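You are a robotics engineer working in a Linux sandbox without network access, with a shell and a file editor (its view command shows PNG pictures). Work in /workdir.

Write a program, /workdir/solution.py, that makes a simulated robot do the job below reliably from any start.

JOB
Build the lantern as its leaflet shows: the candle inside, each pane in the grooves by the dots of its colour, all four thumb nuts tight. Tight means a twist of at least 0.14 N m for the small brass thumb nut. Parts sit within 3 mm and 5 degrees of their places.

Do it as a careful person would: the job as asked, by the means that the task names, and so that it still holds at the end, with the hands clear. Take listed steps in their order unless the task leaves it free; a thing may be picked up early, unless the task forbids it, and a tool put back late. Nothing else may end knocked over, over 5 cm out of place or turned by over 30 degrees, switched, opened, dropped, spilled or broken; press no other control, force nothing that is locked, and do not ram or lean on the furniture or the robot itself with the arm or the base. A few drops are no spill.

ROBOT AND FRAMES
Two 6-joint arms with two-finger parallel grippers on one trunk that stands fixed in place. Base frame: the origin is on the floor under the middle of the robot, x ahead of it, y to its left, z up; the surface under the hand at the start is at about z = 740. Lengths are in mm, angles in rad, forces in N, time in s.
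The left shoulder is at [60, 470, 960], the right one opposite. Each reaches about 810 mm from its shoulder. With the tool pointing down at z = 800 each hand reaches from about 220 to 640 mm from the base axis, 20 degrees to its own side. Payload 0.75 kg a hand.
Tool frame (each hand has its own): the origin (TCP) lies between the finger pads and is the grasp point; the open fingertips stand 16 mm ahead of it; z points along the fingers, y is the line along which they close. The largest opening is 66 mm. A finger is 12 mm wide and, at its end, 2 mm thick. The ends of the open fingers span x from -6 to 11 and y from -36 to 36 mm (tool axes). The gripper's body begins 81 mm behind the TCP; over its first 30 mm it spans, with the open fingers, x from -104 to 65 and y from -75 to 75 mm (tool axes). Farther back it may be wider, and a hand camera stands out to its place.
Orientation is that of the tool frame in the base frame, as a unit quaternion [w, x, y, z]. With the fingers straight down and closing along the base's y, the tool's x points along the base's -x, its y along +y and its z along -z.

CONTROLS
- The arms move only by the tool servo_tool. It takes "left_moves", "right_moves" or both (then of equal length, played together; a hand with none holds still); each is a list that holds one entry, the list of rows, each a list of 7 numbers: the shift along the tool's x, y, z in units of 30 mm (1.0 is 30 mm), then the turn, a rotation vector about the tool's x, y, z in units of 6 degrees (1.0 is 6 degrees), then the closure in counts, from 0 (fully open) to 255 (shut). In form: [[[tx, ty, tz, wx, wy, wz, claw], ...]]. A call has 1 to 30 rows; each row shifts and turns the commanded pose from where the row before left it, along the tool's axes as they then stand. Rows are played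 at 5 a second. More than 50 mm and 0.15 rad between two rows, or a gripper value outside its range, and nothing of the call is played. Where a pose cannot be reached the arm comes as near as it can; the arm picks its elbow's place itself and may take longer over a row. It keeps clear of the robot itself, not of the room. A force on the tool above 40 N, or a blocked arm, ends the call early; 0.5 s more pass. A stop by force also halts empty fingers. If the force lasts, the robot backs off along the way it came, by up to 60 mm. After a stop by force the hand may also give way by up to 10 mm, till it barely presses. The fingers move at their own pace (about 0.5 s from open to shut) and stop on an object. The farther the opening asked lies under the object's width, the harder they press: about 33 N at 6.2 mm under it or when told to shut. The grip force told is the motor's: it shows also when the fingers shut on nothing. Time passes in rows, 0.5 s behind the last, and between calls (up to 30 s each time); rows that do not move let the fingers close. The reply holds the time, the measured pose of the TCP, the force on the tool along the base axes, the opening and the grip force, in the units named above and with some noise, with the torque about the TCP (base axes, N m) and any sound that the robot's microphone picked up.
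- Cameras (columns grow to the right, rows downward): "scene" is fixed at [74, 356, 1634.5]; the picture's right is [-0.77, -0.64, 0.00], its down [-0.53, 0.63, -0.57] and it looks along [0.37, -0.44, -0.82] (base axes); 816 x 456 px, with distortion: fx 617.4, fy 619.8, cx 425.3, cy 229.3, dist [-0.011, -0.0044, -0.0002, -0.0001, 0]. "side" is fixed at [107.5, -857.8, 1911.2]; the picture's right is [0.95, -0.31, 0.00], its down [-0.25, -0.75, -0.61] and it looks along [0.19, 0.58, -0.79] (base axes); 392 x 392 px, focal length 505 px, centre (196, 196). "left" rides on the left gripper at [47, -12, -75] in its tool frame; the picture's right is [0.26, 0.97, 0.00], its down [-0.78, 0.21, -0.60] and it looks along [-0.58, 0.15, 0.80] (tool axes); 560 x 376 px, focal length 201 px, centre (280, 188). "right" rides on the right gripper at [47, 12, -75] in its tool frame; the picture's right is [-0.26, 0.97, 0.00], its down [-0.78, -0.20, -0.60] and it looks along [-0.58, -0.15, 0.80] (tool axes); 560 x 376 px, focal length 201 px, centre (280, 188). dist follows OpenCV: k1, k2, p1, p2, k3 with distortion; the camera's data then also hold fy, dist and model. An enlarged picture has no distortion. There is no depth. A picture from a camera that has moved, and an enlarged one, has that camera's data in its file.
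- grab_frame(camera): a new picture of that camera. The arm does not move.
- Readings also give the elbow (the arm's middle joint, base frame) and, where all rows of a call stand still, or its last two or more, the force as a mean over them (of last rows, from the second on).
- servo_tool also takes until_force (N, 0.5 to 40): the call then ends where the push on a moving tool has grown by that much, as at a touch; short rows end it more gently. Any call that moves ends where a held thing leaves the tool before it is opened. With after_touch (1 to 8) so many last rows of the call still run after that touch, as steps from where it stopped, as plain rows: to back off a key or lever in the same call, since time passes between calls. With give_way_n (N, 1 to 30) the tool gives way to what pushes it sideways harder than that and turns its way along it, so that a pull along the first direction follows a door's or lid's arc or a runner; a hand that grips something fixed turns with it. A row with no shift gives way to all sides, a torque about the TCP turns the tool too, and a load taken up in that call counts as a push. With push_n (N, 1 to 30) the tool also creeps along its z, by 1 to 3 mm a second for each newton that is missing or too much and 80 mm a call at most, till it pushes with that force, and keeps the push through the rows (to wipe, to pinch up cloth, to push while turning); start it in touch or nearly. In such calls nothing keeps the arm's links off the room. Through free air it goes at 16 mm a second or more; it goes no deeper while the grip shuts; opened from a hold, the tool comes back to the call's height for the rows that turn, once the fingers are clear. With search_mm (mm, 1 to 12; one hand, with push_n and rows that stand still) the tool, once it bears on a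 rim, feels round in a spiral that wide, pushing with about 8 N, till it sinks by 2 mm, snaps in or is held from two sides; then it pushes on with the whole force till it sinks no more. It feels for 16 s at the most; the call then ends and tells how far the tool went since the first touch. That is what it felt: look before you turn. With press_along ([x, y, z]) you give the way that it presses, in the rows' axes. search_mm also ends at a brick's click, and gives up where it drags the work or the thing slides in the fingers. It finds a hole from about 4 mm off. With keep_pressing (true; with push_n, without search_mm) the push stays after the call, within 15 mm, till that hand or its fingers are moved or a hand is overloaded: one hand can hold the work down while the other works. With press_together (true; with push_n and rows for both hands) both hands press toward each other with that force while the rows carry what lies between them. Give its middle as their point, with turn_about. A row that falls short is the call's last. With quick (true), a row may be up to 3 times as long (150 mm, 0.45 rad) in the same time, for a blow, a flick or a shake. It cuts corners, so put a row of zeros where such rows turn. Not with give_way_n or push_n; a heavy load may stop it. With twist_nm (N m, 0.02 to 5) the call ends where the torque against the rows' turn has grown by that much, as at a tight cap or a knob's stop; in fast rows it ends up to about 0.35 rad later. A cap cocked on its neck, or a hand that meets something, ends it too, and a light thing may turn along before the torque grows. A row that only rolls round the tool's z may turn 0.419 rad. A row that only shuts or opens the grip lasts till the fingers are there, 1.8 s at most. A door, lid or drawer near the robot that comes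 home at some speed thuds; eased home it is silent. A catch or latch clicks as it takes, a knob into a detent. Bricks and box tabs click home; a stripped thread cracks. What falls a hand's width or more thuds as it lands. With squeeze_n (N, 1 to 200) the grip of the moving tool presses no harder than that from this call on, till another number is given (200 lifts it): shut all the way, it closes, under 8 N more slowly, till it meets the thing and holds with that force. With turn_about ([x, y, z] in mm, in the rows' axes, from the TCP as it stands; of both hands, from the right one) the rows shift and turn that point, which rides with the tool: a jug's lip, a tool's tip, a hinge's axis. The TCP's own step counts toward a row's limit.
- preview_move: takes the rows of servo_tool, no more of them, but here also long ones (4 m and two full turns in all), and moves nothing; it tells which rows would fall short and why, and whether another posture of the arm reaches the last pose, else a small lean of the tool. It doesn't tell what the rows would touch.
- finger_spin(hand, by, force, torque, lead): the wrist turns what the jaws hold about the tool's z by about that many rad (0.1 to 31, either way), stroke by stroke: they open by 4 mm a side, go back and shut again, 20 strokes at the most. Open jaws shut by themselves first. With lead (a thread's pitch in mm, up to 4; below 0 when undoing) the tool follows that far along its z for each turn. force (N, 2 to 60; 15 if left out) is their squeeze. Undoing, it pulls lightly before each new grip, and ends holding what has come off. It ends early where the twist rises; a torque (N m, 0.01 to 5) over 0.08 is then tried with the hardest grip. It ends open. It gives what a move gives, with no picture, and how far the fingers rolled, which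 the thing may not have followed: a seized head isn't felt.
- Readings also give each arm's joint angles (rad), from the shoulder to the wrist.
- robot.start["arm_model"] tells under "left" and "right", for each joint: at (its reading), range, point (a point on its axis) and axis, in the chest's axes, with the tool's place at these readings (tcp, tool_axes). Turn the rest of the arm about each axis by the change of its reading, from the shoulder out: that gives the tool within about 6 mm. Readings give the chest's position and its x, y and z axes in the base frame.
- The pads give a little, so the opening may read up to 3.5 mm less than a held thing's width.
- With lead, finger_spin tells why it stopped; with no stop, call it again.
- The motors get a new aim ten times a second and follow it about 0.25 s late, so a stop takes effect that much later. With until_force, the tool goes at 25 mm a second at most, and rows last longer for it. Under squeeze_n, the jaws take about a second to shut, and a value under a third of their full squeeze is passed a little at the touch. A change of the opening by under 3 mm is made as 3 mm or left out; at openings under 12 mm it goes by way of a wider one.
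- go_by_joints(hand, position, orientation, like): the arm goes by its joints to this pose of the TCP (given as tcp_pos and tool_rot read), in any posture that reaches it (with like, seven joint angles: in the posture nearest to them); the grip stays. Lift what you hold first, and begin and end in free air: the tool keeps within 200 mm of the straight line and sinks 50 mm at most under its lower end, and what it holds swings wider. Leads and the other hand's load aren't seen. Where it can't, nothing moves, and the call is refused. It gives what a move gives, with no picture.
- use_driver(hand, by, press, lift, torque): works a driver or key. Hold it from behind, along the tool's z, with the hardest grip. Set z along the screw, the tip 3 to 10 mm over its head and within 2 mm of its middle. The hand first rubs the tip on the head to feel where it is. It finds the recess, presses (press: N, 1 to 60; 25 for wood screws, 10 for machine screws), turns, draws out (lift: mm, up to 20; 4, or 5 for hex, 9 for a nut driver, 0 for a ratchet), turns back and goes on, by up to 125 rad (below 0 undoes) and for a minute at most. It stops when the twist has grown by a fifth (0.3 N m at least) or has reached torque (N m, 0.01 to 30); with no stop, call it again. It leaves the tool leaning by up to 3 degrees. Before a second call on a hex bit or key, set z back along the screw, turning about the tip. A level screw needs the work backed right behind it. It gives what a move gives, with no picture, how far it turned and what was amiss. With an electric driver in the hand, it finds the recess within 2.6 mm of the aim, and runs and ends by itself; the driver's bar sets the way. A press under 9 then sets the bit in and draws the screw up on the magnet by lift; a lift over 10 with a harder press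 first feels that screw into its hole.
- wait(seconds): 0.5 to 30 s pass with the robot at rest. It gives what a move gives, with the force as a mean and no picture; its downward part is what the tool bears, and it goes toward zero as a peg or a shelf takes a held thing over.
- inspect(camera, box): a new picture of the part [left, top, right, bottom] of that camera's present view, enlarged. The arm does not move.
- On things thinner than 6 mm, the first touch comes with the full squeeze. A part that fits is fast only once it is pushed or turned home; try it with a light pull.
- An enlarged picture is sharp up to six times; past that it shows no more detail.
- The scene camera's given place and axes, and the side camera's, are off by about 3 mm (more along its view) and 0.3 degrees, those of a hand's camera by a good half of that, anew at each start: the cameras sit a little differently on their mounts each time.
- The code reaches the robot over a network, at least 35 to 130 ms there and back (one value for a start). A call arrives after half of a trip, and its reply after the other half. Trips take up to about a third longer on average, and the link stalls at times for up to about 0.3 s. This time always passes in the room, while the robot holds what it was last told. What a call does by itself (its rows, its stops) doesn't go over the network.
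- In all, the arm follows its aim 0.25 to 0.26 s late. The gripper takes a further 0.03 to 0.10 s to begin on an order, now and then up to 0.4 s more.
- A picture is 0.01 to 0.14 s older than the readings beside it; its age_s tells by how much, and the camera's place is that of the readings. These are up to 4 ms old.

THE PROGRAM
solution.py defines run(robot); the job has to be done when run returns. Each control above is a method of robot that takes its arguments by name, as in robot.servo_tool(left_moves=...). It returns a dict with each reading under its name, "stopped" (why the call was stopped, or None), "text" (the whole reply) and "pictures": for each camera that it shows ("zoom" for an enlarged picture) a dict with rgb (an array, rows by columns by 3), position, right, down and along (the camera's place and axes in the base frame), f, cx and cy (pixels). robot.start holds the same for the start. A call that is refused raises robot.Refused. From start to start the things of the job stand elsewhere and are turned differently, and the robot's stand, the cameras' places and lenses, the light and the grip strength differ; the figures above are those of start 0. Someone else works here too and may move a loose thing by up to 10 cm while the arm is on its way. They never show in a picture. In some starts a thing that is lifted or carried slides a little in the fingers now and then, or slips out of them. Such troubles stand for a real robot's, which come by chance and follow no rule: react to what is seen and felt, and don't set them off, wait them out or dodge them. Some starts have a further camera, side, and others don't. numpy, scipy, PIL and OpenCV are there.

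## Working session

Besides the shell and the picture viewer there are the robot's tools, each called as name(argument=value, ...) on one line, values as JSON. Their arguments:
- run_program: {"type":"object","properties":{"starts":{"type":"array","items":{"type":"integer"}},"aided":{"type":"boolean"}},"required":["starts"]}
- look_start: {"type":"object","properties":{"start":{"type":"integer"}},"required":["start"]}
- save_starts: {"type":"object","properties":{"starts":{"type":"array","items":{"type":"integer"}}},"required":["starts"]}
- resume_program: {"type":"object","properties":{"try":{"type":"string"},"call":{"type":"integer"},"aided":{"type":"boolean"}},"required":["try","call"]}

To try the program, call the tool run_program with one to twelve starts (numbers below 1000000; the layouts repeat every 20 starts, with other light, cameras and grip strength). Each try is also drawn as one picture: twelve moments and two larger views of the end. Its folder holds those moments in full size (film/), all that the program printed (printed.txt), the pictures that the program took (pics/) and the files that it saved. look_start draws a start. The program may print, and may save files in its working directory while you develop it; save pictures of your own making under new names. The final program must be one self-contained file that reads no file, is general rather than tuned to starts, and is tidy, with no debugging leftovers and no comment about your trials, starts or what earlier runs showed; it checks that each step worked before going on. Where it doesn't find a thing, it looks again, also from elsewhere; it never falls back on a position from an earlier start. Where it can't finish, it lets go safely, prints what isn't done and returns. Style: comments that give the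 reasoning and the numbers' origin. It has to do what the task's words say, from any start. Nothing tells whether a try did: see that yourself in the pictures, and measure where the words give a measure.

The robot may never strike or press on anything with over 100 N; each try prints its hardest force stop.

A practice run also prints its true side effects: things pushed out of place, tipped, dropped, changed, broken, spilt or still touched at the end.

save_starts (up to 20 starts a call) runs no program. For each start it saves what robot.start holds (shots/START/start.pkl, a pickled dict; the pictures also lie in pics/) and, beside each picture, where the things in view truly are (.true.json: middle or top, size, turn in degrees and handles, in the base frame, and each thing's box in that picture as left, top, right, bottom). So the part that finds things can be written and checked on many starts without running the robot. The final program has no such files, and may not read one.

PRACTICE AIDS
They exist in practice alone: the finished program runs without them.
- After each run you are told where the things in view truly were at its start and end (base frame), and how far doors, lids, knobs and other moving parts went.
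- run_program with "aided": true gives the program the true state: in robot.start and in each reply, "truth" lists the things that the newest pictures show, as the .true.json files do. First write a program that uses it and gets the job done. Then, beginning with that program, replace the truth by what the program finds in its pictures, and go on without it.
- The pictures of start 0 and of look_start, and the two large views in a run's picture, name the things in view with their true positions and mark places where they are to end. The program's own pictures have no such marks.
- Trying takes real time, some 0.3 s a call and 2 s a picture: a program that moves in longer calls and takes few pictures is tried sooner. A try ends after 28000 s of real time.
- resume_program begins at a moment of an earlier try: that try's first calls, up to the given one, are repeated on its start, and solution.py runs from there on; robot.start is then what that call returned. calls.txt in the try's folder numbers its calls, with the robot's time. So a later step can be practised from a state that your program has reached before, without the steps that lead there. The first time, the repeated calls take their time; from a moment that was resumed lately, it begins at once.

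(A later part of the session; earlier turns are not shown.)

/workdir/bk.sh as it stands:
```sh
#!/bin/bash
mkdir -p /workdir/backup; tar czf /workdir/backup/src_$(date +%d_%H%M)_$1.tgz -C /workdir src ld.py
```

```bash
cd /workdir && ls && cat build.sh && cat src/e14.py && wc -l src/p*.py solution.py
```

```text
__pycache__
a1.py
a2.py
backup
bk.sh
build.sh
cal5.pkl
ed.py
ev.py
fk.py
ld.py
mc.py
mont.py
o1.txt
o2.txt
o_40.pkl
o_44.pkl
o_a.pkl
o_b.pkl
pics
plot.py
res.sh
rs.py
runs
shots
solution.py
src
st1.py
start0
sw.py
t1.py
t10.py
t11.py
t2.py
t2b.py
t3.py
t4.py
t5.py
t6.py
t7.py
t8.py
t9.py
tab.py
tab2.py
tp.py
v
yw.py
yw2.py
yw3.py
#!/bin/bash
# build.sh [dev files...]
cd /workdir; cat $(ls src/p*.py | LC_ALL=C sort -t_ -k1,1) "$@" > solution.py
python3 -m py_compile solution.py
def mess(b):
    n=int(b.base.place[0])
    for k,nut in enumerate(list(b.all_of(NUT))):
        try:
            c=b.carries(nut)
            if not c: continue
            arm,way=c[0]; b.take(arm,nut,[way]); ways=[inverse(nut.held)]
            if k==0:
                plate=(b.roof,b.base)[n%2]; spots=[plate.pose@frame(p+UP*25) for p in circle(40 if plate is b.roof else 22,0,8)]
                tool=next(t for s in spots for t in grips(arm,NUT,s,ways,b.obstacles()))
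            else:
                spots=[s for s in b.free_spots(NUT,b.obstacles()) if all(norm((s[:3,3]-p)[:2])>50 for p in b.lost)]
                tool=next(t for s in spots for t in grips(arm,NUT,raised(s,130),ways,b.obstacles()))
                # tipped in the air, so that most land fallen
                tool=nudged(tool,(0,0,0,0,(0.5,-0.5,0.3)[k-1],0)) if arm.angles_for(nudged(tool,(0,0,0,0,(0.5,-0.5,0.3)[k-1],0)),1) is not None else tool
            b.travel(arm,tool); at=(arm.pose@nut.held)[:3,3]
            arm.set_fingers(40); arm.thing=None; b.lose(nut,at); b.rise(arm,30); b.robot.wait(seconds=2); note('DROP',at.round())
        except Exception as e: note('ERR',repr(e)); b.recover(1)
def run(robot):
    b=Job(Counting(robot))
    try:
        b.advance(); b.advance(); mess(b)
        for _ in range(6):
            try:
                if b.missing() or any(t.place[2]>TABLE+3 for t in b.small_things()): b.advance()
                for nut in b.all_of(NUT):
                    TAG[0]='turn'
                    while nut.kind.fallen: b.turn_over(nut)
                if not b.missing() and not any(t.place[2]>TABLE+3 for t in b.small_things()): break
            except Exception as e: note('ERR',repr(e),' '.join(x.name for x in traceback.extract_tb(e.__traceback__))); b.recover(1)
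        for nut in b.all_of(NUT): b.lookout(b.right,nut.place,1000); TAG[0]='end'; b.right.look(nut.place+corners((-20,-20,0),(20,20,20)))
    finally: dump(b)
   144 src/p1_geometry.py
   171 src/p1b_kit.py
   287 src/p2_view.py
   337 src/p3_arm.py
   120 src/p4_calibrate.py
   270 src/p5_bench.py
   273 src/p6_plan.py
   510 src/p7_hands.py
   295 src/p8_job.py
  2548 solution.py
  4955 total
```

```bash
cd /workdir && cat src/dev.py && cat src/e6.py
```

```text
# ---- dev only ----
import pickle, time, traceback
np.set_printoptions(precision=2, suppress=True, linewidth=220)
LOG=[]; TAG=['']; NOTE=open('note.txt','w'); ROB=[None]; CALLS=[0]
def note(*a): print(f'[{CALLS[0]}|{len(LOG)-1}]',*a,file=NOTE,flush=True)
_look=Arm.look
def look_logged(self,*a,**k):
    v=_look(self,*a,**k); d=dict(v.__dict__); d['rgb']=cv2.imencode('.png',d['rgb'])[1]
    LOG.append(dict(tag=TAG[0],view=d,mount=self.mount,clock=self.reply['clock'],call=CALLS[0])); return v
Arm.look=look_logged
_spot,_fo,_fd=spot,fit_outline,fit_dots
def spot(kind,view,middle,half,*a,**k):
    r=_spot(kind,view,middle,half,*a,**k)
    if r[0][0]>.1: LOG[-1].setdefault('spots',[]).append((kind.name,half,r))
    return r
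def fit_outline(view,pose,kind,spread,pivot=None,others=()):
    r=_fo(view,pose,kind,spread,pivot,others); LOG[-1].setdefault('fits',[]).append((kind.name,pose,spread,pivot,r)); return r
def fit_dots(view,pose,dots,*a,**k):
    r=_fd(view,pose,dots,*a,**k); LOG[-1].setdefault('dots',[]).append((len(dots),pose,r)); return r
class Counting:
    def __init__(s,r): s.r=r; s.start=r.start; s.Refused=r.Refused; s.truth={}
    def __getattr__(s,n):
        f=getattr(s.r,n)
        def g(**k):
            CALLS[0]+=1; r=f(**k)
            if r.get('truth'): s.truth=r['truth']
            odd=[l for l in r['text'].split('\n') if not l.startswith(('left_','right_','chest','clock','right joints allow','left joints allow','stops so far'))]
            if odd and n not in('inspect','grab_frame'): note('!!',n,odd)
            return r
        return g
def dump(b,**k):
    pickle.dump(dict(log=LOG,errors={a.side:a.errors for a in b.arms},things=[(t.kind.name,t.pose) for t in b.things],**k),open('log.pkl','wb'))
def rel(P): return np.r_[P[:3,3],np.degrees(turn_vector(P))].round(1)
KN={k.name:k for k in KINDS+[BASE]}
def checkpoint(b,name):
    st=dict(call=CALLS[0],things=[(t.kind.name,t.pose,t.held,t.fitted,t.done) for t in b.things],job=dict(lost=b.lost,first_stand=b.first_stand,within_reach=b.within_reach),holders=[([k.name for k in KINDS if k.holder is h][0],p) for h,p in b.holders],
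        table=b.table and (b.table[0][0].points,b.table[0][1]),arms=[dict({k:v for k,v in a.__dict__.items() if k not in('robot','reply','thing')},thing=a.thing and b.things.index(a.thing)) for a in b.arms],
        pics={s:dict(b.robot.start['pictures'][s],rgb=None) for s in('left','right')})
    pickle.dump(st,open(f'ck_{name}.pkl','wb')); note('== checkpoint',name,'clock',max(a.reply['clock'] for a in b.arms))
def restore(robot,st):
    b=Job.__new__(Job); r=b.robot=Counting(robot); CALLS[0]=st['call']; now=r.start
    r.start=dict(now,pictures={s:dict(p,rgb=np.zeros((376,560,3),np.uint8)) for s,p in st['pics'].items()})
    b.things=[]
    for n,p,h,f,d in st['things']: t=Thing(KN[n],p); t.held,t.fitted,t.done=h,f,d; b.things.append(t)
    b.holders=[(KN[n].holder,p) for n,p in st['holders']]; b.__dict__.update(st['job'])
    b.table=st['table'] and [(Solid(corners(st['table'][0].min(0),st['table'][0].max(0))),st['table'][1])]
    b.arms=[]
    for d in st['arms']:
        a=Arm.__new__(Arm); a.__dict__.update(d); a.robot=r; a.thing=None if d['thing'] is None else b.things[d['thing']]; a.reply={'clock':0}; a.aim_known=d.get('aim_known',True); a.far_lag=d.get('far_lag',USUAL_LAG.copy()); b.arms.append(a)
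    b.left,b.right=b.arms
    return b
def traced(cls,name,show):
    f=getattr(cls,name)
    def g(self,*a,**k):
        r=f(self,*a,**k); note(name,show(self,r,*a,**k)); return r
    setattr(cls,name,g)
def last_share():
    l=LOG[-1]; return [round(float(f[-1][1]),2) for f in l.get('fits',[])]+[int(d[-1][1]) for d in l.get('dots',[])][:4]
traced(Bench,'look_again',lambda s,r,arm,t:f'{t.kind.name} {t.place[:2].round(1)} moved {r:.1f} {last_share()}')
traced(Hands,'look_at_base',lambda s,r,arm:f'{rel(r)} {last_share()}')
def upr(h): return np.degrees(np.arctan2(h[:2,2],-h[2,2])).round(1)
traced(Hands,'look_at_load',lambda s,r,arm:f'{arm.thing.kind.name} at {apply(arm.thing.held,UP*arm.thing.kind.hold[0]).round(1)} foot {arm.thing.held[:3,3].round(1)} lean {upr(arm.thing.held)} w {arm.width} {last_share()}')
_trim=Arm.trim
def trim_logged(s,goal,tip=(0,0,0),**k):
    c=CALLS[0]; f=lambda:(s.miss(goal,tip)*[1,1,1,57,57,57]).round(1); m=f(); r=_trim(s,goal,tip,**k); note('trim',m,'->',f(),CALLS[0]-c,r); return r
Arm.trim=trim_logged
traced(Hands,'height_over',lambda s,r,arm,seated:f'{r:.1f} off {rel(inverse(seated)@arm.pose@arm.thing.held)} F {arm.reply[arm.side+"_ft_force"]}')
traced(Hands,'look_at_roof',lambda s,r,arm:f'{rel(r)} {last_share()}')
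traced(Hands,'twist',lambda s,r,arm:f'{r:.3f} w {arm.width} grip {arm.reply["right_grip_force"]}')
traced(Hands,'grip_nut_anew',lambda s,r,arm,nut:f'{nut.place.round(1)} in hand {apply(inverse(arm.pose),nut.place).round(1)} w {arm.width} {last_share()}')
traced(Planner,'plan_ferry',lambda s,r,t,*a,**k:r and f'{t.kind.name} {t.place[:2].round()} {r[0].side} {np.degrees(np.arccos(-r[1][2,2])):.0f} {r[2][:2,3]}')
traced(Planner,'plan_tow',lambda s,r,*a:[(rod,rel(p[-1])[[0,1,5]]) for rod,p in r])
traced(Planner,'plan_hand_over',lambda s,r,p,g:g.side+f'{rel(r[0]@p.held)} {rel(r[1])} {rel(r[2])}')
traced(Hands,'look_at_face',lambda s,r,a:f'{a.side} {max(last_share(),default=0)} lean {upr(a.thing.held)} at {apply(inverse(a.thing.held),(0,0,0)).round(1)}')
traced(Hands,'look_at_offer',lambda s,r,a,p,g:f'{a.side} {last_share()} off {rel(inverse(s.other(a).pose@p.held)@p.pose)}')
traced(Hands,'shows_in_place',lambda s,r,arm,t,*a:f'{t.kind.name} {r} {last_share()}')
traced(Hands,'tighten',lambda s,r,*a:f'{r[0]:.3f} {r[1]:.3f}')
traced(Hands,'search_base',lambda s,r,arm:f'{rel(s.base.pose)} {last_share()}')
traced(Arm,'roll',lambda s,r,a,**k:f'{a:.2f} q {s.q[5]:.2f} T {s.wrist_torque():.3f} {bool(r)}')
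traced(Job,'calibrate',lambda s,r:f'{r:.2f} {np.degrees(s.left.errors[:6]).round(1)} {np.degrees(s.right.errors[:6]).round(1)}')
traced(Bench,'survey',lambda s,r,*a:[(t.kind.name[:3],*t.place[:2].round().astype(int).tolist()) for t in s.things])
STEP=[0]; STOP=[99]
class Halt(BaseException): pass
def guarded(name):
    f=getattr(Job,name)
    def g(b,*a):
        STEP[0]+=1; TAG[0]=f'{STEP[0]}'+(name if name!='advance' else 'cal' if not b.things else 'survey' if b.missing() else 'tow' if not b.within_reach else b.unfinished()[0].name.split()[0])
        try: f(b,*a)
        except Exception as e:
            note('TROUBLE',TAG[0],repr(e)[:200],' '.join(x.name for x in traceback.extract_tb(e.__traceback__) if x.name!='g')); raise
        if name=='advance':
            checkpoint(b,TAG[0]); STOP[0]-=1
            if STOP[0]<=0: raise Halt
    setattr(Job,name,g)
for n in('advance','recover','withdraw'): guarded(n)
_Job=Job; _run=run
def ty(b):
    n=[t['yaw'] for t in b.robot.truth if 'nut' in t['name'] and t['centre'][2]>800 and norm(np.array(t['centre'][:2])-b.right.pose[:2,3])<40]
    r=[t['yaw'] for t in b.robot.truth if 'roof' in t['name']]
    return round((n[0]-r[0]+180)%360-180,1) if n and r else None
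traced(Hands,'grip_nut_anew',lambda s,r,arm,nut:f'YAW {ty(s)}')
_tighten=Hands.tighten
def tighten_logged(s,arm,nut):
    r=_tighten(s,arm,nut)
    if s.robot.truth: arm.look(); note('final YAW',ty(s))
    return r
Hands.tighten=tighten_logged
traced(Planner,'plan_turn',lambda s,r,n:r and f'{n.kind.fallen} {n.place[:2].round()} {r[0].side} {np.degrees(np.arccos(-r[1][2,2])):.0f} {rel(r[2])}')
traced(Bench,'confirm',lambda s,r,a,t:f'{t.kind.name} {r} fallen {t.kind.fallen} {t.place.round()} {last_share()}' if t.kind==NUT else t.kind.name)
def run(robot):
    global Job
    if robot.start['clock']>1:
        b=restore(robot,pickle.loads(base64.b64decode(STATE))); STOP[0]=COUNT; STEP[0]=int(''.join(c for c in AFTER if c.isdigit()))
        for a in b.arms:
            if a.side+'_tcp_pos' in robot.start: a.read(robot.start)
    else: b=Job(Counting(robot))
    Job=lambda r:b
    try: _run(b.robot)
    except Halt: print('halted')
    finally: dump(b)
```

```bash
cd /workdir && ./build.sh src/dev.py src/e14.py && ./bk.sh ctx13_a
```

```text
(no output)
```

run_program(starts=[40,46,51,52,57,59], aided=true)

```text
start 40: the program crashed; ended at 210 s after 120 calls; force stops 0; side effects: lantern nut0 is still touched; picture: runs/043_start40/film.png
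truly, at the start (base frame, mm): weighted lantern base middle [422.0, -77.0, 812.0], turned 125.0 degrees; grooved post middle [495.0, -287.0, 800.0], turned -90.0 degrees; grooved post middle [495.0, -339.0, 800.0], turned -90.0 degrees; grooved post middle [495.0, -391.0, 800.0], turned -90.0 degrees; grooved post middle [495.0, -443.0, 800.0], turned -90.0 degrees; red pane middle [471.0, 216.0, 798.0], turned -3.0 degrees; yellow pane middle [473.0, 266.0, 798.0], turned -3.0 degrees; blue pane middle [465.0, 116.0, 798.0], turned -3.0 degrees; green pane middle [468.0, 166.0, 798.0], turned -3.0 degrees; battery candle middle [365.0, 73.0, 761.0], turned 22.0 degrees; lantern roof middle [350.0, -434.0, 759.0], turned -38.0 degrees; small brass thumb nut middle [306.0, -205.0, 748.0], turned -163.0 degrees; small brass thumb nut middle [336.0, -309.0, 748.0], turned -97.0 degrees; small brass thumb nut middle [360.0, -208.0, 748.0], turned 38.0 degrees; small brass thumb nut middle [432.0, -313.0, 748.0], turned 133.0 degrees; pane holder middle [469.0, 191.0, 753.0], turned -93.0 degrees
truly, at the end (base frame, mm): weighted lantern base middle [422.0, -77.0, 812.0], turned 125.0 degrees; grooved post middle [495.0, -287.0, 800.0], turned -90.0 degrees; grooved post middle [495.0, -339.0, 800.0], turned -90.0 degrees; grooved post middle [495.0, -391.0, 800.0], turned -90.0 degrees; grooved post middle [495.0, -443.0, 800.0], turned -90.0 degrees; red pane middle [471.0, 216.0, 798.0], turned -3.0 degrees; yellow pane middle [473.0, 266.0, 798.0], turned -3.0 degrees; blue pane middle [465.0, 116.0, 798.0], turned -3.0 degrees; green pane middle [468.0, 166.0, 798.0], turned -3.0 degrees; battery candle middle [365.0, 73.0, 761.0], turned 22.0 degrees;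 lantern roof middle [350.0, -434.0, 759.0], turned -38.0 degrees; small brass thumb nut middle [301.0, -210.0, 822.0], turned -163.0 degrees; small brass thumb nut middle [336.0, -309.0, 748.0], turned -97.0 degrees; small brass thumb nut middle [360.0, -208.0, 748.0], turned 38.0 degrees; small brass thumb nut middle [432.0, -313.0, 748.0], turned 133.0 degrees; post holder middle [495.0, -365.0, 753.0], turned -90.0 degrees
Traceback (most recent call last):
  File "solution.py", line 2526, in mess
    tool=next(t for s in spots for t in grips(arm,NUT,s,ways,b.obstacles()))
StopIteration

During handling of the above exception, another exception occurred:

Traceback (most recent call last):
  File "solution.py", line 2538, in run
    b.advance(); b.advance(); mess(b)
                              ~~~~^^^
  File "solution.py", line 2534, in mess
    except Exception as e: note('ERR',repr(e)); b.recover(1)
                                                ~~~~~~~~~^^^
  File "solution.py", line 2495, in g
    try: f(b,*a)
         ~^^^^^^
  File "solution.py", line 2362, in recover
    self.set_aside(arm)
    ~~~~~~~~~~~~~~^^^^^
  File "solution.py", line 1862, in set_aside
    return self.put_down(arm, [thing.pose] * from_table + spots)
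                              ~~~~~~~~~~~~~^~~~~~~~~~~~
TypeError: can't multiply sequence by non-int of type 'numpy.bool'

start 46: the program crashed; ended at 202 s after 125 calls; force stops 0; side effects: lantern nut3 is still touched; picture: runs/043_start46/film.png
truly, at the start (base frame, mm): weighted lantern base middle [390.0, -27.0, 812.0], turned 52.0 degrees; grooved post middle [488.0, -239.0, 800.0], turned -89.0 degrees; grooved post middle [489.0, -291.0, 800.0], turned -89.0 degrees; grooved post middle [490.0, -343.0, 800.0], turned -89.0 degrees; grooved post middle [490.0, -395.0, 800.0], turned -89.0 degrees; red pane middle [459.0, 238.0, 798.0], turned -22.0 degrees; yellow pane middle [478.0, 284.0, 798.0], turned -22.0 degrees; blue pane middle [422.0, 145.0, 798.0], turned -22.0 degrees; green pane middle [441.0, 191.0, 798.0], turned -22.0 degrees; battery candle middle [321.0, 133.0, 761.0], turned 59.0 degrees; lantern roof middle [342.0, -427.0, 759.0], turned 103.0 degrees; small brass thumb nut middle [295.0, -170.0, 748.0], turned -29.0 degrees; small brass thumb nut middle [396.0, -227.0, 748.0], turned -52.0 degrees; small brass thumb nut middle [466.0, -179.0, 748.0], turned 19.0 degrees; small brass thumb nut middle [309.0, -295.0, 748.0], turned -93.0 degrees; pane holder middle [450.0, 215.0, 753.0], turned -112.0 degrees
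truly, at the end (base frame, mm): weighted lantern base middle [390.0, -27.0, 812.0], turned 52.0 degrees; grooved post middle [488.0, -239.0, 800.0], turned -89.0 degrees; grooved post middle [489.0, -291.0, 800.0], turned -89.0 degrees; grooved post middle [490.0, -343.0, 800.0], turned -89.0 degrees; grooved post middle [490.0, -395.0, 800.0], turned -89.0 degrees; red pane middle [459.0, 238.0, 798.0], turned -22.0 degrees; yellow pane middle [478.0, 284.0, 798.0], turned -22.0 degrees; blue pane middle [422.0, 145.0, 798.0], turned -22.0 degrees; green pane middle [441.0, 191.0, 798.0], turned -22.0 degrees; battery candle middle [321.0, 133.0, 761.0], turned 59.0 degrees; lantern roof middle [342.0, -427.0, 759.0], turned 103.0 degrees; small brass thumb nut middle [295.0, -170.0, 748.0], turned -29.0 degrees; small brass thumb nut middle [396.0, -227.0, 748.0], turned -52.0 degrees; small brass thumb nut middle [466.0, -179.0, 748.0], turned 19.0 degrees; small brass thumb nut middle [309.0, -296.0, 826.0], turned -93.0 degrees; post holder middle [489.0, -317.0, 753.0], turned -89.0 degrees
Traceback (most recent call last):
  File "solution.py", line 2526, in mess
    tool=next(t for s in spots for t in grips(arm,NUT,s,ways,b.obstacles()))
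StopIteration

During handling of the above exception, another exception occurred:

Traceback (most recent call last):
  File "solution.py", line 2538, in run
    b.advance(); b.advance(); mess(b)
                              ~~~~^^^
  File "solution.py", line 2534, in mess
    except Exception as e: note('ERR',repr(e)); b.recover(1)
                                                ~~~~~~~~~^^^
  File "solution.py", line 2495, in g
    try: f(b,*a)
         ~^^^^^^
  File "solution.py", line 2362, in recover
    self.set_aside(arm)
    ~~~~~~~~~~~~~~^^^^^
  File "solution.py", line 1862, in set_aside
    return self.put_down(arm, [thing.pose] * from_table + spots)
                              ~~~~~~~~~~~~~^~~~~~~~~~~~
TypeError: can't multiply sequence by non-int of type 'numpy.bool'

start 51: the program ran to its end; ended at 1373 s after 805 calls; force stops 0; side effects: lantern nut1 on the floor; picture: runs/043_start51/film.png
truly, at the start (base frame, mm): weighted lantern base middle [444.0, -164.0, 812.0], turned 170.0 degrees; grooved post middle [485.0, -372.0, 800.0], turned -87.0 degrees; grooved post middle [488.0, -424.0, 800.0], turned -87.0 degrees; grooved post middle [491.0, -476.0, 800.0], turned -87.0 degrees; grooved post middle [494.0, -528.0, 800.0], turned -87.0 degrees; red pane middle [435.0, 121.0, 798.0], turned 16.0 degrees; yellow pane middle [422.0, 169.0, 798.0], turned 16.0 degrees; blue pane middle [462.0, 25.0, 798.0], turned 16.0 degrees; green pane middle [448.0, 73.0, 798.0], turned 16.0 degrees; battery candle middle [314.0, -27.0, 761.0], turned 140.0 degrees; lantern roof middle [332.0, -504.0, 759.0], turned -85.0 degrees; small brass thumb nut middle [316.0, -188.0, 748.0], turned -57.0 degrees; small brass thumb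 nut middle [297.0, -398.0, 748.0], turned 132.0 degrees; small brass thumb nut middle [372.0, -271.0, 748.0], turned -33.0 degrees; small brass thumb nut middle [484.0, -287.0, 748.0], turned 120.0 degrees; pane holder middle [442.0, 97.0, 753.0], turned -74.0 degrees
truly, at the end (base frame, mm): weighted lantern base middle [444.0, -164.0, 812.0], turned 170.0 degrees; grooved post middle [485.0, -372.0, 800.0], turned -87.0 degrees; grooved post middle [488.0, -424.0, 800.0], turned -87.0 degrees; grooved post middle [491.0, -476.0, 800.0], turned -87.0 degrees; grooved post middle [494.0, -528.0, 800.0], turned -87.0 degrees; red pane middle [435.0, 121.0, 798.0], turned 16.0 degrees; yellow pane middle [422.0, 169.0, 798.0], turned 16.0 degrees; blue pane middle [462.0, 25.0, 798.0], turned 16.0 degrees; green pane middle [448.0, 73.0, 798.0], turned 16.0 degrees; battery candle middle [314.0, -27.0, 761.0], turned 140.0 degrees; lantern roof middle [332.0, -504.0, 759.0], turned -85.0 degrees; small brass thumb nut middle [373.0, -502.0, 758.0], turned -167.0 degrees; small brass thumb nut middle [-489.0, -706.0, 8.0], turned 142.0 degrees; small brass thumb nut middle [382.0, -255.0, 748.0], turned 82.0 degrees; small brass thumb nut middle [266.0, -415.0, 748.0], turned 93.0 degrees; post holder middle [489.0, -450.0, 753.0], turned -87.0 degrees

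start 52: the program ran to its end; ended at 1348 s after 810 calls; force stops 0; side effects: lantern nut0 on the floor; picture: runs/043_start52/film.png
truly, at the start (base frame, mm): weighted lantern base middle [462.0, -113.0, 812.0], turned 84.0 degrees; grooved post middle [500.0, -266.0, 800.0], turned -92.0 degrees; grooved post middle [498.0, -318.0, 800.0], turned -92.0 degrees; grooved post middle [496.0, -370.0, 800.0], turned -92.0 degrees; grooved post middle [494.0, -422.0, 800.0], turned -92.0 degrees; red pane middle [414.0, 187.0, 798.0], turned -7.0 degrees; yellow pane middle [420.0, 236.0, 798.0], turned -7.0 degrees; blue pane middle [401.0, 87.0, 798.0], turned -7.0 degrees; green pane middle [407.0, 137.0, 798.0], turned -7.0 degrees; battery candle middle [326.0, -45.0, 761.0], turned -59.0 degrees; lantern roof middle [368.0, -395.0, 759.0], turned -93.0 degrees; small brass thumb nut middle [340.0, -147.0, 748.0], turned 99.0 degrees; small brass thumb nut middle [277.0, -218.0, 748.0], turned 121.0 degrees; small brass thumb nut middle [393.0, -223.0, 748.0], turned 81.0 degrees; small brass thumb nut middle [313.0, -280.0, 748.0], turned -44.0 degrees; pane holder middle [410.0, 162.0, 753.0], turned -97.0 degrees
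truly, at the end (base frame, mm): weighted lantern base middle [462.0, -113.0, 812.0], turned 84.0 degrees; grooved post middle [500.0, -266.0, 800.0], turned -92.0 degrees; grooved post middle [498.0, -318.0, 800.0], turned -92.0 degrees; grooved post middle [496.0, -370.0, 800.0], turned -92.0 degrees; grooved post middle [494.0, -422.0, 800.0], turned -92.0 degrees; red pane middle [414.0, 187.0, 798.0], turned -7.0 degrees; yellow pane middle [420.0, 236.0, 798.0], turned -7.0 degrees; blue pane middle [401.0, 87.0, 798.0], turned -7.0 degrees; green pane middle [407.0, 137.0, 798.0], turned -7.0 degrees; battery candle middle [326.0, -45.0, 761.0], turned -59.0 degrees; lantern roof middle [368.0, -395.0, 759.0], turned -93.0 degrees; small brass thumb nut middle [42.0, -520.0, 10.0], turned -47.0 degrees; small brass thumb nut middle [375.0, -133.0, 750.0], turned -8.0 degrees; small brass thumb nut middle [279.0, -305.0, 748.0], turned 171.0 degrees; small brass thumb nut middle [405.0, -396.0, 758.0], turned -69.0 degrees; large brass thumb nut middle [280.0, 455.0, 749.0], turned 90.0 degrees

start 57: the program ran to its end; ended at 1446 s after 838 calls; force stops 0; side effects: lantern nut1 on the floor; picture: runs/043_start57/film.png
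truly, at the start (base frame, mm): weighted lantern base middle [512.0, -11.0, 812.0], turned -92.0 degrees; grooved post middle [515.0, -217.0, 800.0], turned -83.0 degrees; grooved post middle [522.0, -269.0, 800.0], turned -83.0 degrees; grooved post middle [528.0, -321.0, 800.0], turned -83.0 degrees; grooved post middle [534.0, -372.0, 800.0], turned -83.0 degrees; red pane middle [499.0, 230.0, 798.0], turned 11.0 degrees; yellow pane middle [489.0, 279.0, 798.0], turned 11.0 degrees; blue pane middle [518.0, 131.0, 798.0], turned 11.0 degrees; green pane middle [508.0, 181.0, 798.0], turned 11.0 degrees; battery candle middle [369.0, 154.0, 761.0], turned 80.0 degrees; lantern roof middle [385.0, -315.0, 759.0], turned 15.0 degrees; small brass thumb nut middle [406.0, -16.0, 748.0], turned 3.0 degrees; small brass thumb nut middle [401.0, -197.0, 748.0], turned -151.0 degrees; small brass thumb nut middle [530.0, -125.0, 748.0], turned 127.0 degrees; small brass thumb nut middle [387.0, -114.0, 748.0], turned 84.0 degrees; post holder middle [525.0, -295.0, 753.0], turned -83.0 degrees
truly, at the end (base frame, mm): weighted lantern base middle [512.0, -11.0, 812.0], turned -92.0 degrees; grooved post middle [515.0, -217.0, 800.0], turned -83.0 degrees; grooved post middle [522.0, -269.0, 800.0], turned -83.0 degrees; grooved post middle [528.0, -321.0, 800.0], turned -83.0 degrees; grooved post middle [534.0, -372.0, 800.0], turned -83.0 degrees; red pane middle [499.0, 230.0, 798.0], turned 11.0 degrees; yellow pane middle [489.0, 279.0, 798.0], turned 11.0 degrees; blue pane middle [518.0, 131.0, 798.0], turned 11.0 degrees; green pane middle [508.0, 181.0, 798.0], turned 11.0 degrees; battery candle middle [369.0, 154.0, 761.0], turned 80.0 degrees; lantern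 roof middle [385.0, -315.0, 759.0], turned 15.0 degrees; small brass thumb nut middle [423.0, -306.0, 758.0], turned -163.0 degrees; small brass thumb nut middle [-115.0, -574.0, 8.0], turned -152.0 degrees; small brass thumb nut middle [335.0, -245.0, 750.0], turned -41.0 degrees; small brass thumb nut middle [396.0, -37.0, 749.0], turned 21.0 degrees; large brass thumb nut middle [330.0, 555.0, 749.0], turned 90.0 degrees

start 59: the program crashed; ended at 432 s after 265 calls; force stops 0; side effects: lantern nut0 on the floor; picture: runs/043_start59/film.png
truly, at the start (base frame, mm): weighted lantern base middle [383.0, 38.0, 812.0], turned -29.0 degrees; grooved post middle [495.0, -187.0, 800.0], turned -90.0 degrees; grooved post middle [495.0, -239.0, 800.0], turned -90.0 degrees; grooved post middle [495.0, -291.0, 800.0], turned -90.0 degrees; grooved post middle [495.0, -343.0, 800.0], turned -90.0 degrees; red pane middle [421.0, 298.0, 798.0], turned 12.0 degrees; yellow pane middle [410.0, 347.0, 798.0], turned 12.0 degrees; blue pane middle [442.0, 201.0, 798.0], turned 12.0 degrees; green pane middle [431.0, 249.0, 798.0], turned 12.0 degrees; battery candle middle [295.0, 209.0, 761.0], turned -165.0 degrees; lantern roof middle [379.0, -335.0, 759.0], turned -87.0 degrees; small brass thumb nut middle [326.0, -131.0, 748.0], turned 74.0 degrees; small brass thumb nut middle [335.0, -199.0, 748.0], turned 154.0 degrees; small brass thumb nut middle [407.0, -78.0, 748.0], turned -166.0 degrees; small brass thumb nut middle [435.0, -182.0, 748.0], turned -41.0 degrees; pane holder middle [426.0, 274.0, 753.0], turned -78.0 degrees
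truly, at the end (base frame, mm): weighted lantern base middle [383.0, 38.0, 812.0], turned -29.0 degrees; grooved post middle [495.0, -187.0, 800.0], turned -90.0 degrees; grooved post middle [495.0, -239.0, 800.0], turned -90.0 degrees; grooved post middle [495.0, -291.0, 800.0], turned -90.0 degrees; grooved post middle [495.0, -343.0, 800.0], turned -90.0 degrees; red pane middle [421.0, 298.0, 798.0], turned 12.0 degrees; yellow pane middle [410.0, 347.0, 798.0], turned 12.0 degrees; blue pane middle [442.0, 201.0, 798.0], turned 12.0 degrees; green pane middle [431.0, 249.0, 798.0], turned 12.0 degrees; battery candle middle [295.0, 209.0, 761.0], turned -165.0 degrees; lantern roof middle [379.0, -335.0, 759.0], turned -87.0 degrees; small brass thumb nut middle [348.0, -191.0, 8.0], turned 92.0 degrees; small brass thumb nut middle [419.0, -333.0, 758.0], turned 135.0 degrees; small brass thumb nut middle [321.0, -171.0, 748.0], turned -166.0 degrees; small brass thumb nut middle [385.0, -201.0, 748.0], turned -43.0 degrees; large brass thumb nut middle [280.0, 555.0, 749.0], turned 90.0 degrees
Traceback (most recent call last):
  File "solution.py", line 2547, in run
    for nut in b.all_of(NUT): b.lookout(b.right,nut.place,1000); TAG[0]='end'; b.right.look(nut.place+corners((-20,-20,0),(20,20,20)))
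                              ~~~~~~~~~^^^^^^^^^^^^^^^^^^^^^^^^
  File "solution.py", line 1214, in lookout
    self.travel(arm, pose)
    ~~~~~~~~~~~^^^^^^^^^^^
  File "solution.py", line 1197, in travel
    raise Trouble(f"the {arm.side} hand has no free way to {goal[:3, 3].round()}")
<run_path>.Trouble: the right hand has no free way to [ 387. -212.  921.]
```

```bash
cd /workdir && for s in 51 52 57 59; do echo == $s; grep -E "DROP|ERR|confirm|plan_turn|plan_ferry|TROUBLE|survey" runs/043_start$s/note.txt | cut -c1-200 | head -24; done
```

```text
== 51
[48|24] confirm nut True fallen 0 [ 297. -396.  740.] [0.48, 0.21, 0.4, 0.35, 0.34, 0.38, 0.4, 0.42]
[50|25] confirm nut True fallen 0 [ 483. -284.  740.] [0.37, 0.23, 0.31, 0.34, 0.38, 0.33, 0.49, 0.32]
[52|26] confirm nut True fallen 0 [ 371. -269.  740.] [0.52, 0.24, 0.46, 0.48, 0.33, 0.35, 0.31, 0.33]
[54|27] confirm nut True fallen 0 [ 315. -186.  740.] [0.41, 0.28, 0.36, 0.43, 0.39, 0.38, 0.46, 0.33]
[60|31] confirm post
[62|32] confirm post
[70|37] confirm post
[72|38] confirm post
[79|42] confirm roof
[85|45] confirm candle
[90|48] confirm blue pane
[101|55] confirm green pane
[103|56] confirm red pane
[105|57] confirm yellow pane
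[105|57] survey [('bas', 442, -162), ('nut', 315, -186), ('nut', 297, -396), ('nut', 371, -269), ('nut', 483, -284), ('pos', 485, -369), ('pos', 488, -421), ('lea', 550, -227), ('pos', 491, -474), ('p
[105|57] == checkpoint 2survey clock 182.5
[119|59] DROP [ 375. -500.  776.]
[131|61] DROP [ 292. -384.  874.]
[146|63] DROP [ 308. -325.  873.]
[159|65] DROP [ 344. -383.  866.]
[164|68] confirm nut True fallen 0 [ 377. -500.  740.] [0.38, 0.32, 0.55, 0.31, 0.37, 0.35, 0.51, 0.56]
[170|71] confirm nut True fallen 0 [ 266. -414.  740.] [0.49, 0.26, 0.35, 0.29, 0.35, 0.38, 0.36, 0.26]
[176|74] confirm nut True fallen 0 [ 382. -253.  740.] [0.54, 0.26, 0.36, 0.35, 0.47, 0.35, 0.42, 0.62]
[272|114] TROUBLE 3survey Trouble('not found: nut') advance survey
== 52
[49|24] confirm roof
[51|25] confirm nut True fallen 0 [ 319. -277.  740.] [0.43, 0.23, 0.34, 0.36, 0.27, 0.44, 0.44, 0.34]
[53|26] confirm nut True fallen 0 [ 398. -219.  740.] [0.44, 0.26, 0.33, 0.44, 0.4, 0.41, 0.43, 0.31]
[55|27] confirm nut True fallen 0 [ 283. -216.  740.] [0.37, 0.29, 0.34, 0.28, 0.3, 0.4, 0.4, 0.33]
[57|28] confirm nut True fallen 0 [ 345. -144.  740.] [0.46, 0.24, 0.38, 0.3, 0.27, 0.45, 0.35, 0.32]
[65|34] confirm post
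[67|35] confirm post
[69|36] confirm post
[71|37] confirm post
[87|46] confirm candle
[89|47] confirm blue pane
[100|53] confirm yellow pane
[106|57] confirm green pane
[108|58] confirm red pane
[108|58] survey [('bas', 467, -109), ('roo', 376, -392), ('nut', 319, -277), ('nut', 345, -144), ('nut', 283, -216), ('nut', 398, -219), ('pos', 505, -313), ('pos', 506, -261), ('pos', 504, -365), ('p
[108|58] == checkpoint 2survey clock 176.9
[121|60] DROP [ 414. -393.  774.]
[134|62] DROP [ 308. -275.  869.]
[146|64] DROP [ 325. -212.  875.]
[159|66] DROP [ 359. -270.  870.]
[164|69] confirm nut True fallen 1 [ 414. -393.  740.] [0.42, 0.34, 0.51, 0.66, 0.51, 0.43, 0.43, 0.4]
[171|73] confirm nut True fallen 0 [ 285. -302.  740.] [0.38, 0.25, 0.38, 0.34, 0.29, 0.41, 0.34, 0.35]
[173|74] confirm nut True fallen 1 [ 380. -127.  740.] [0.43, 0.26, 0.9, 0.34, 0.26, 0.53, 0.28, 0.2]
[273|115] TROUBLE 3survey Trouble('not found: nut') advance survey
== 57
[49|24] confirm roof
[51|25] confirm nut True fallen 0 [ 395. -194.  740.] [0.39, 0.25, 0.41, 0.37, 0.34, 0.36, 0.45, 0.31]
[53|26] confirm nut True fallen 0 [ 523. -121.  740.] [0.41, 0.21, 0.34, 0.45, 0.34, 0.31, 0.46, 0.39]
[55|27] confirm nut True fallen 0 [ 380. -111.  740.] [0.45, 0.24, 0.42, 0.37, 0.38, 0.46, 0.42, 0.37]
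[57|28] confirm nut True fallen 0 [398. -13. 740.] [0.43, 0.28, 0.41, 0.44, 0.33, 0.39, 0.48, 0.37]
[63|32] confirm post
[65|33] confirm post
[75|39] confirm post
[77|40] confirm post
[85|44] confirm candle
[92|49] confirm blue pane
[94|50] confirm green pane
[96|51] confirm red pane
[105|56] confirm yellow pane
[105|56] survey [('bas', 504, -7), ('roo', 379, -312), ('nut', 398, -13), ('nut', 395, -194), ('nut', 380, -111), ('nut', 523, -121), ('pos', 509, -214), ('pos', 516, -265), ('lea', 594, -67), ('pos',
[105|56] == checkpoint 2survey clock 184.6
[125|58] DROP [ 419. -303.  774.]
[138|60] DROP [ 326. -212.  873.]
[150|62] DROP [ 338. -149.  877.]
[163|64] DROP [ 378. -191.  872.]
[168|67] confirm nut True fallen 1 [ 419. -303.  740.] [0.31, 0.32, 0.47, 0.64, 0.5, 0.29, 0.56, 0.38]
[177|71] confirm nut True fallen 1 [ 327. -245.  740.] [0.36, 0.39, 0.81, 0.39, 0.31, 0.52, 0.44, 0.26]
[188|76] confirm nut False fallen 1 [388. -33. 740.] [0.29, 0.23, 0.34, 0.31, 0.37, 0.34, 0.33, 0.5]
[194|79] confirm nut True fallen 0 [389. -34. 740.] [0.41, 0.27, 0.34, 0.39, 0.47, 0.31, 0.35, 0.49]
== 59
[51|27] confirm nut True fallen 0 [ 332. -198.  740.] [0.48, 0.22, 0.42, 0.34, 0.34, 0.44, 0.42, 0.34]
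[53|28] confirm nut True fallen 0 [ 323. -130.  740.] [0.42, 0.21, 0.4, 0.39, 0.42, 0.37, 0.33, 0.36]
[55|29] confirm nut True fallen 0 [405. -77. 740.] [0.4, 0.23, 0.36, 0.36, 0.31, 0.35, 0.42, 0.33]
[61|33] confirm post
[63|34] confirm nut True fallen 0 [ 432. -181.  740.] [0.51, 0.27, 0.34, 0.41, 0.3, 0.39, 0.38, 0.33]
[69|38] confirm post
[75|42] confirm post
[77|43] confirm post
[82|46] confirm roof
[90|50] confirm candle
[97|55] confirm blue pane
[102|58] confirm green pane
[110|63] confirm red pane
[112|64] confirm yellow pane
[112|64] survey [('bas', 381, 39), ('nut', 332, -198), ('nut', 323, -130), ('nut', 405, -77), ('pos', 492, -187), ('nut', 432, -181), ('pos', 492, -239), ('lea', 548, -53), ('pos', 491, -291), ('pos',
[112|64] == checkpoint 2survey clock 175.7
[125|66] DROP [ 417. -332.  776.]
[137|68] DROP [ 309. -228.  868.]
[149|69] DROP [ 318. -170.  872.]
[152|70] ERR Trouble("the nut isn't at [ 432. -181.] any more")
[162|75] confirm nut False fallen 1 [ 416. -333.  740.] [0.0, 0.34, 0.5, 0.47, 0.23, 0.28, 0.36, 0.35]
[164|76] confirm nut True fallen 0 [ 382. -200.  740.] [0.42, 0.31, 0.45, 0.38, 0.32, 0.36, 0.43, 0.33]
[170|79] confirm nut True fallen 0 [ 421. -343.  740.] [0.68, 0.49, 0.44, 0.41, 0.74, 0.38, 0.49, 0.73]
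[176|82] confirm nut True fallen 0 [ 319. -169.  740.] [0.43, 0.25, 0.36, 0.36, 0.34, 0.42, 0.45, 0.34]
```

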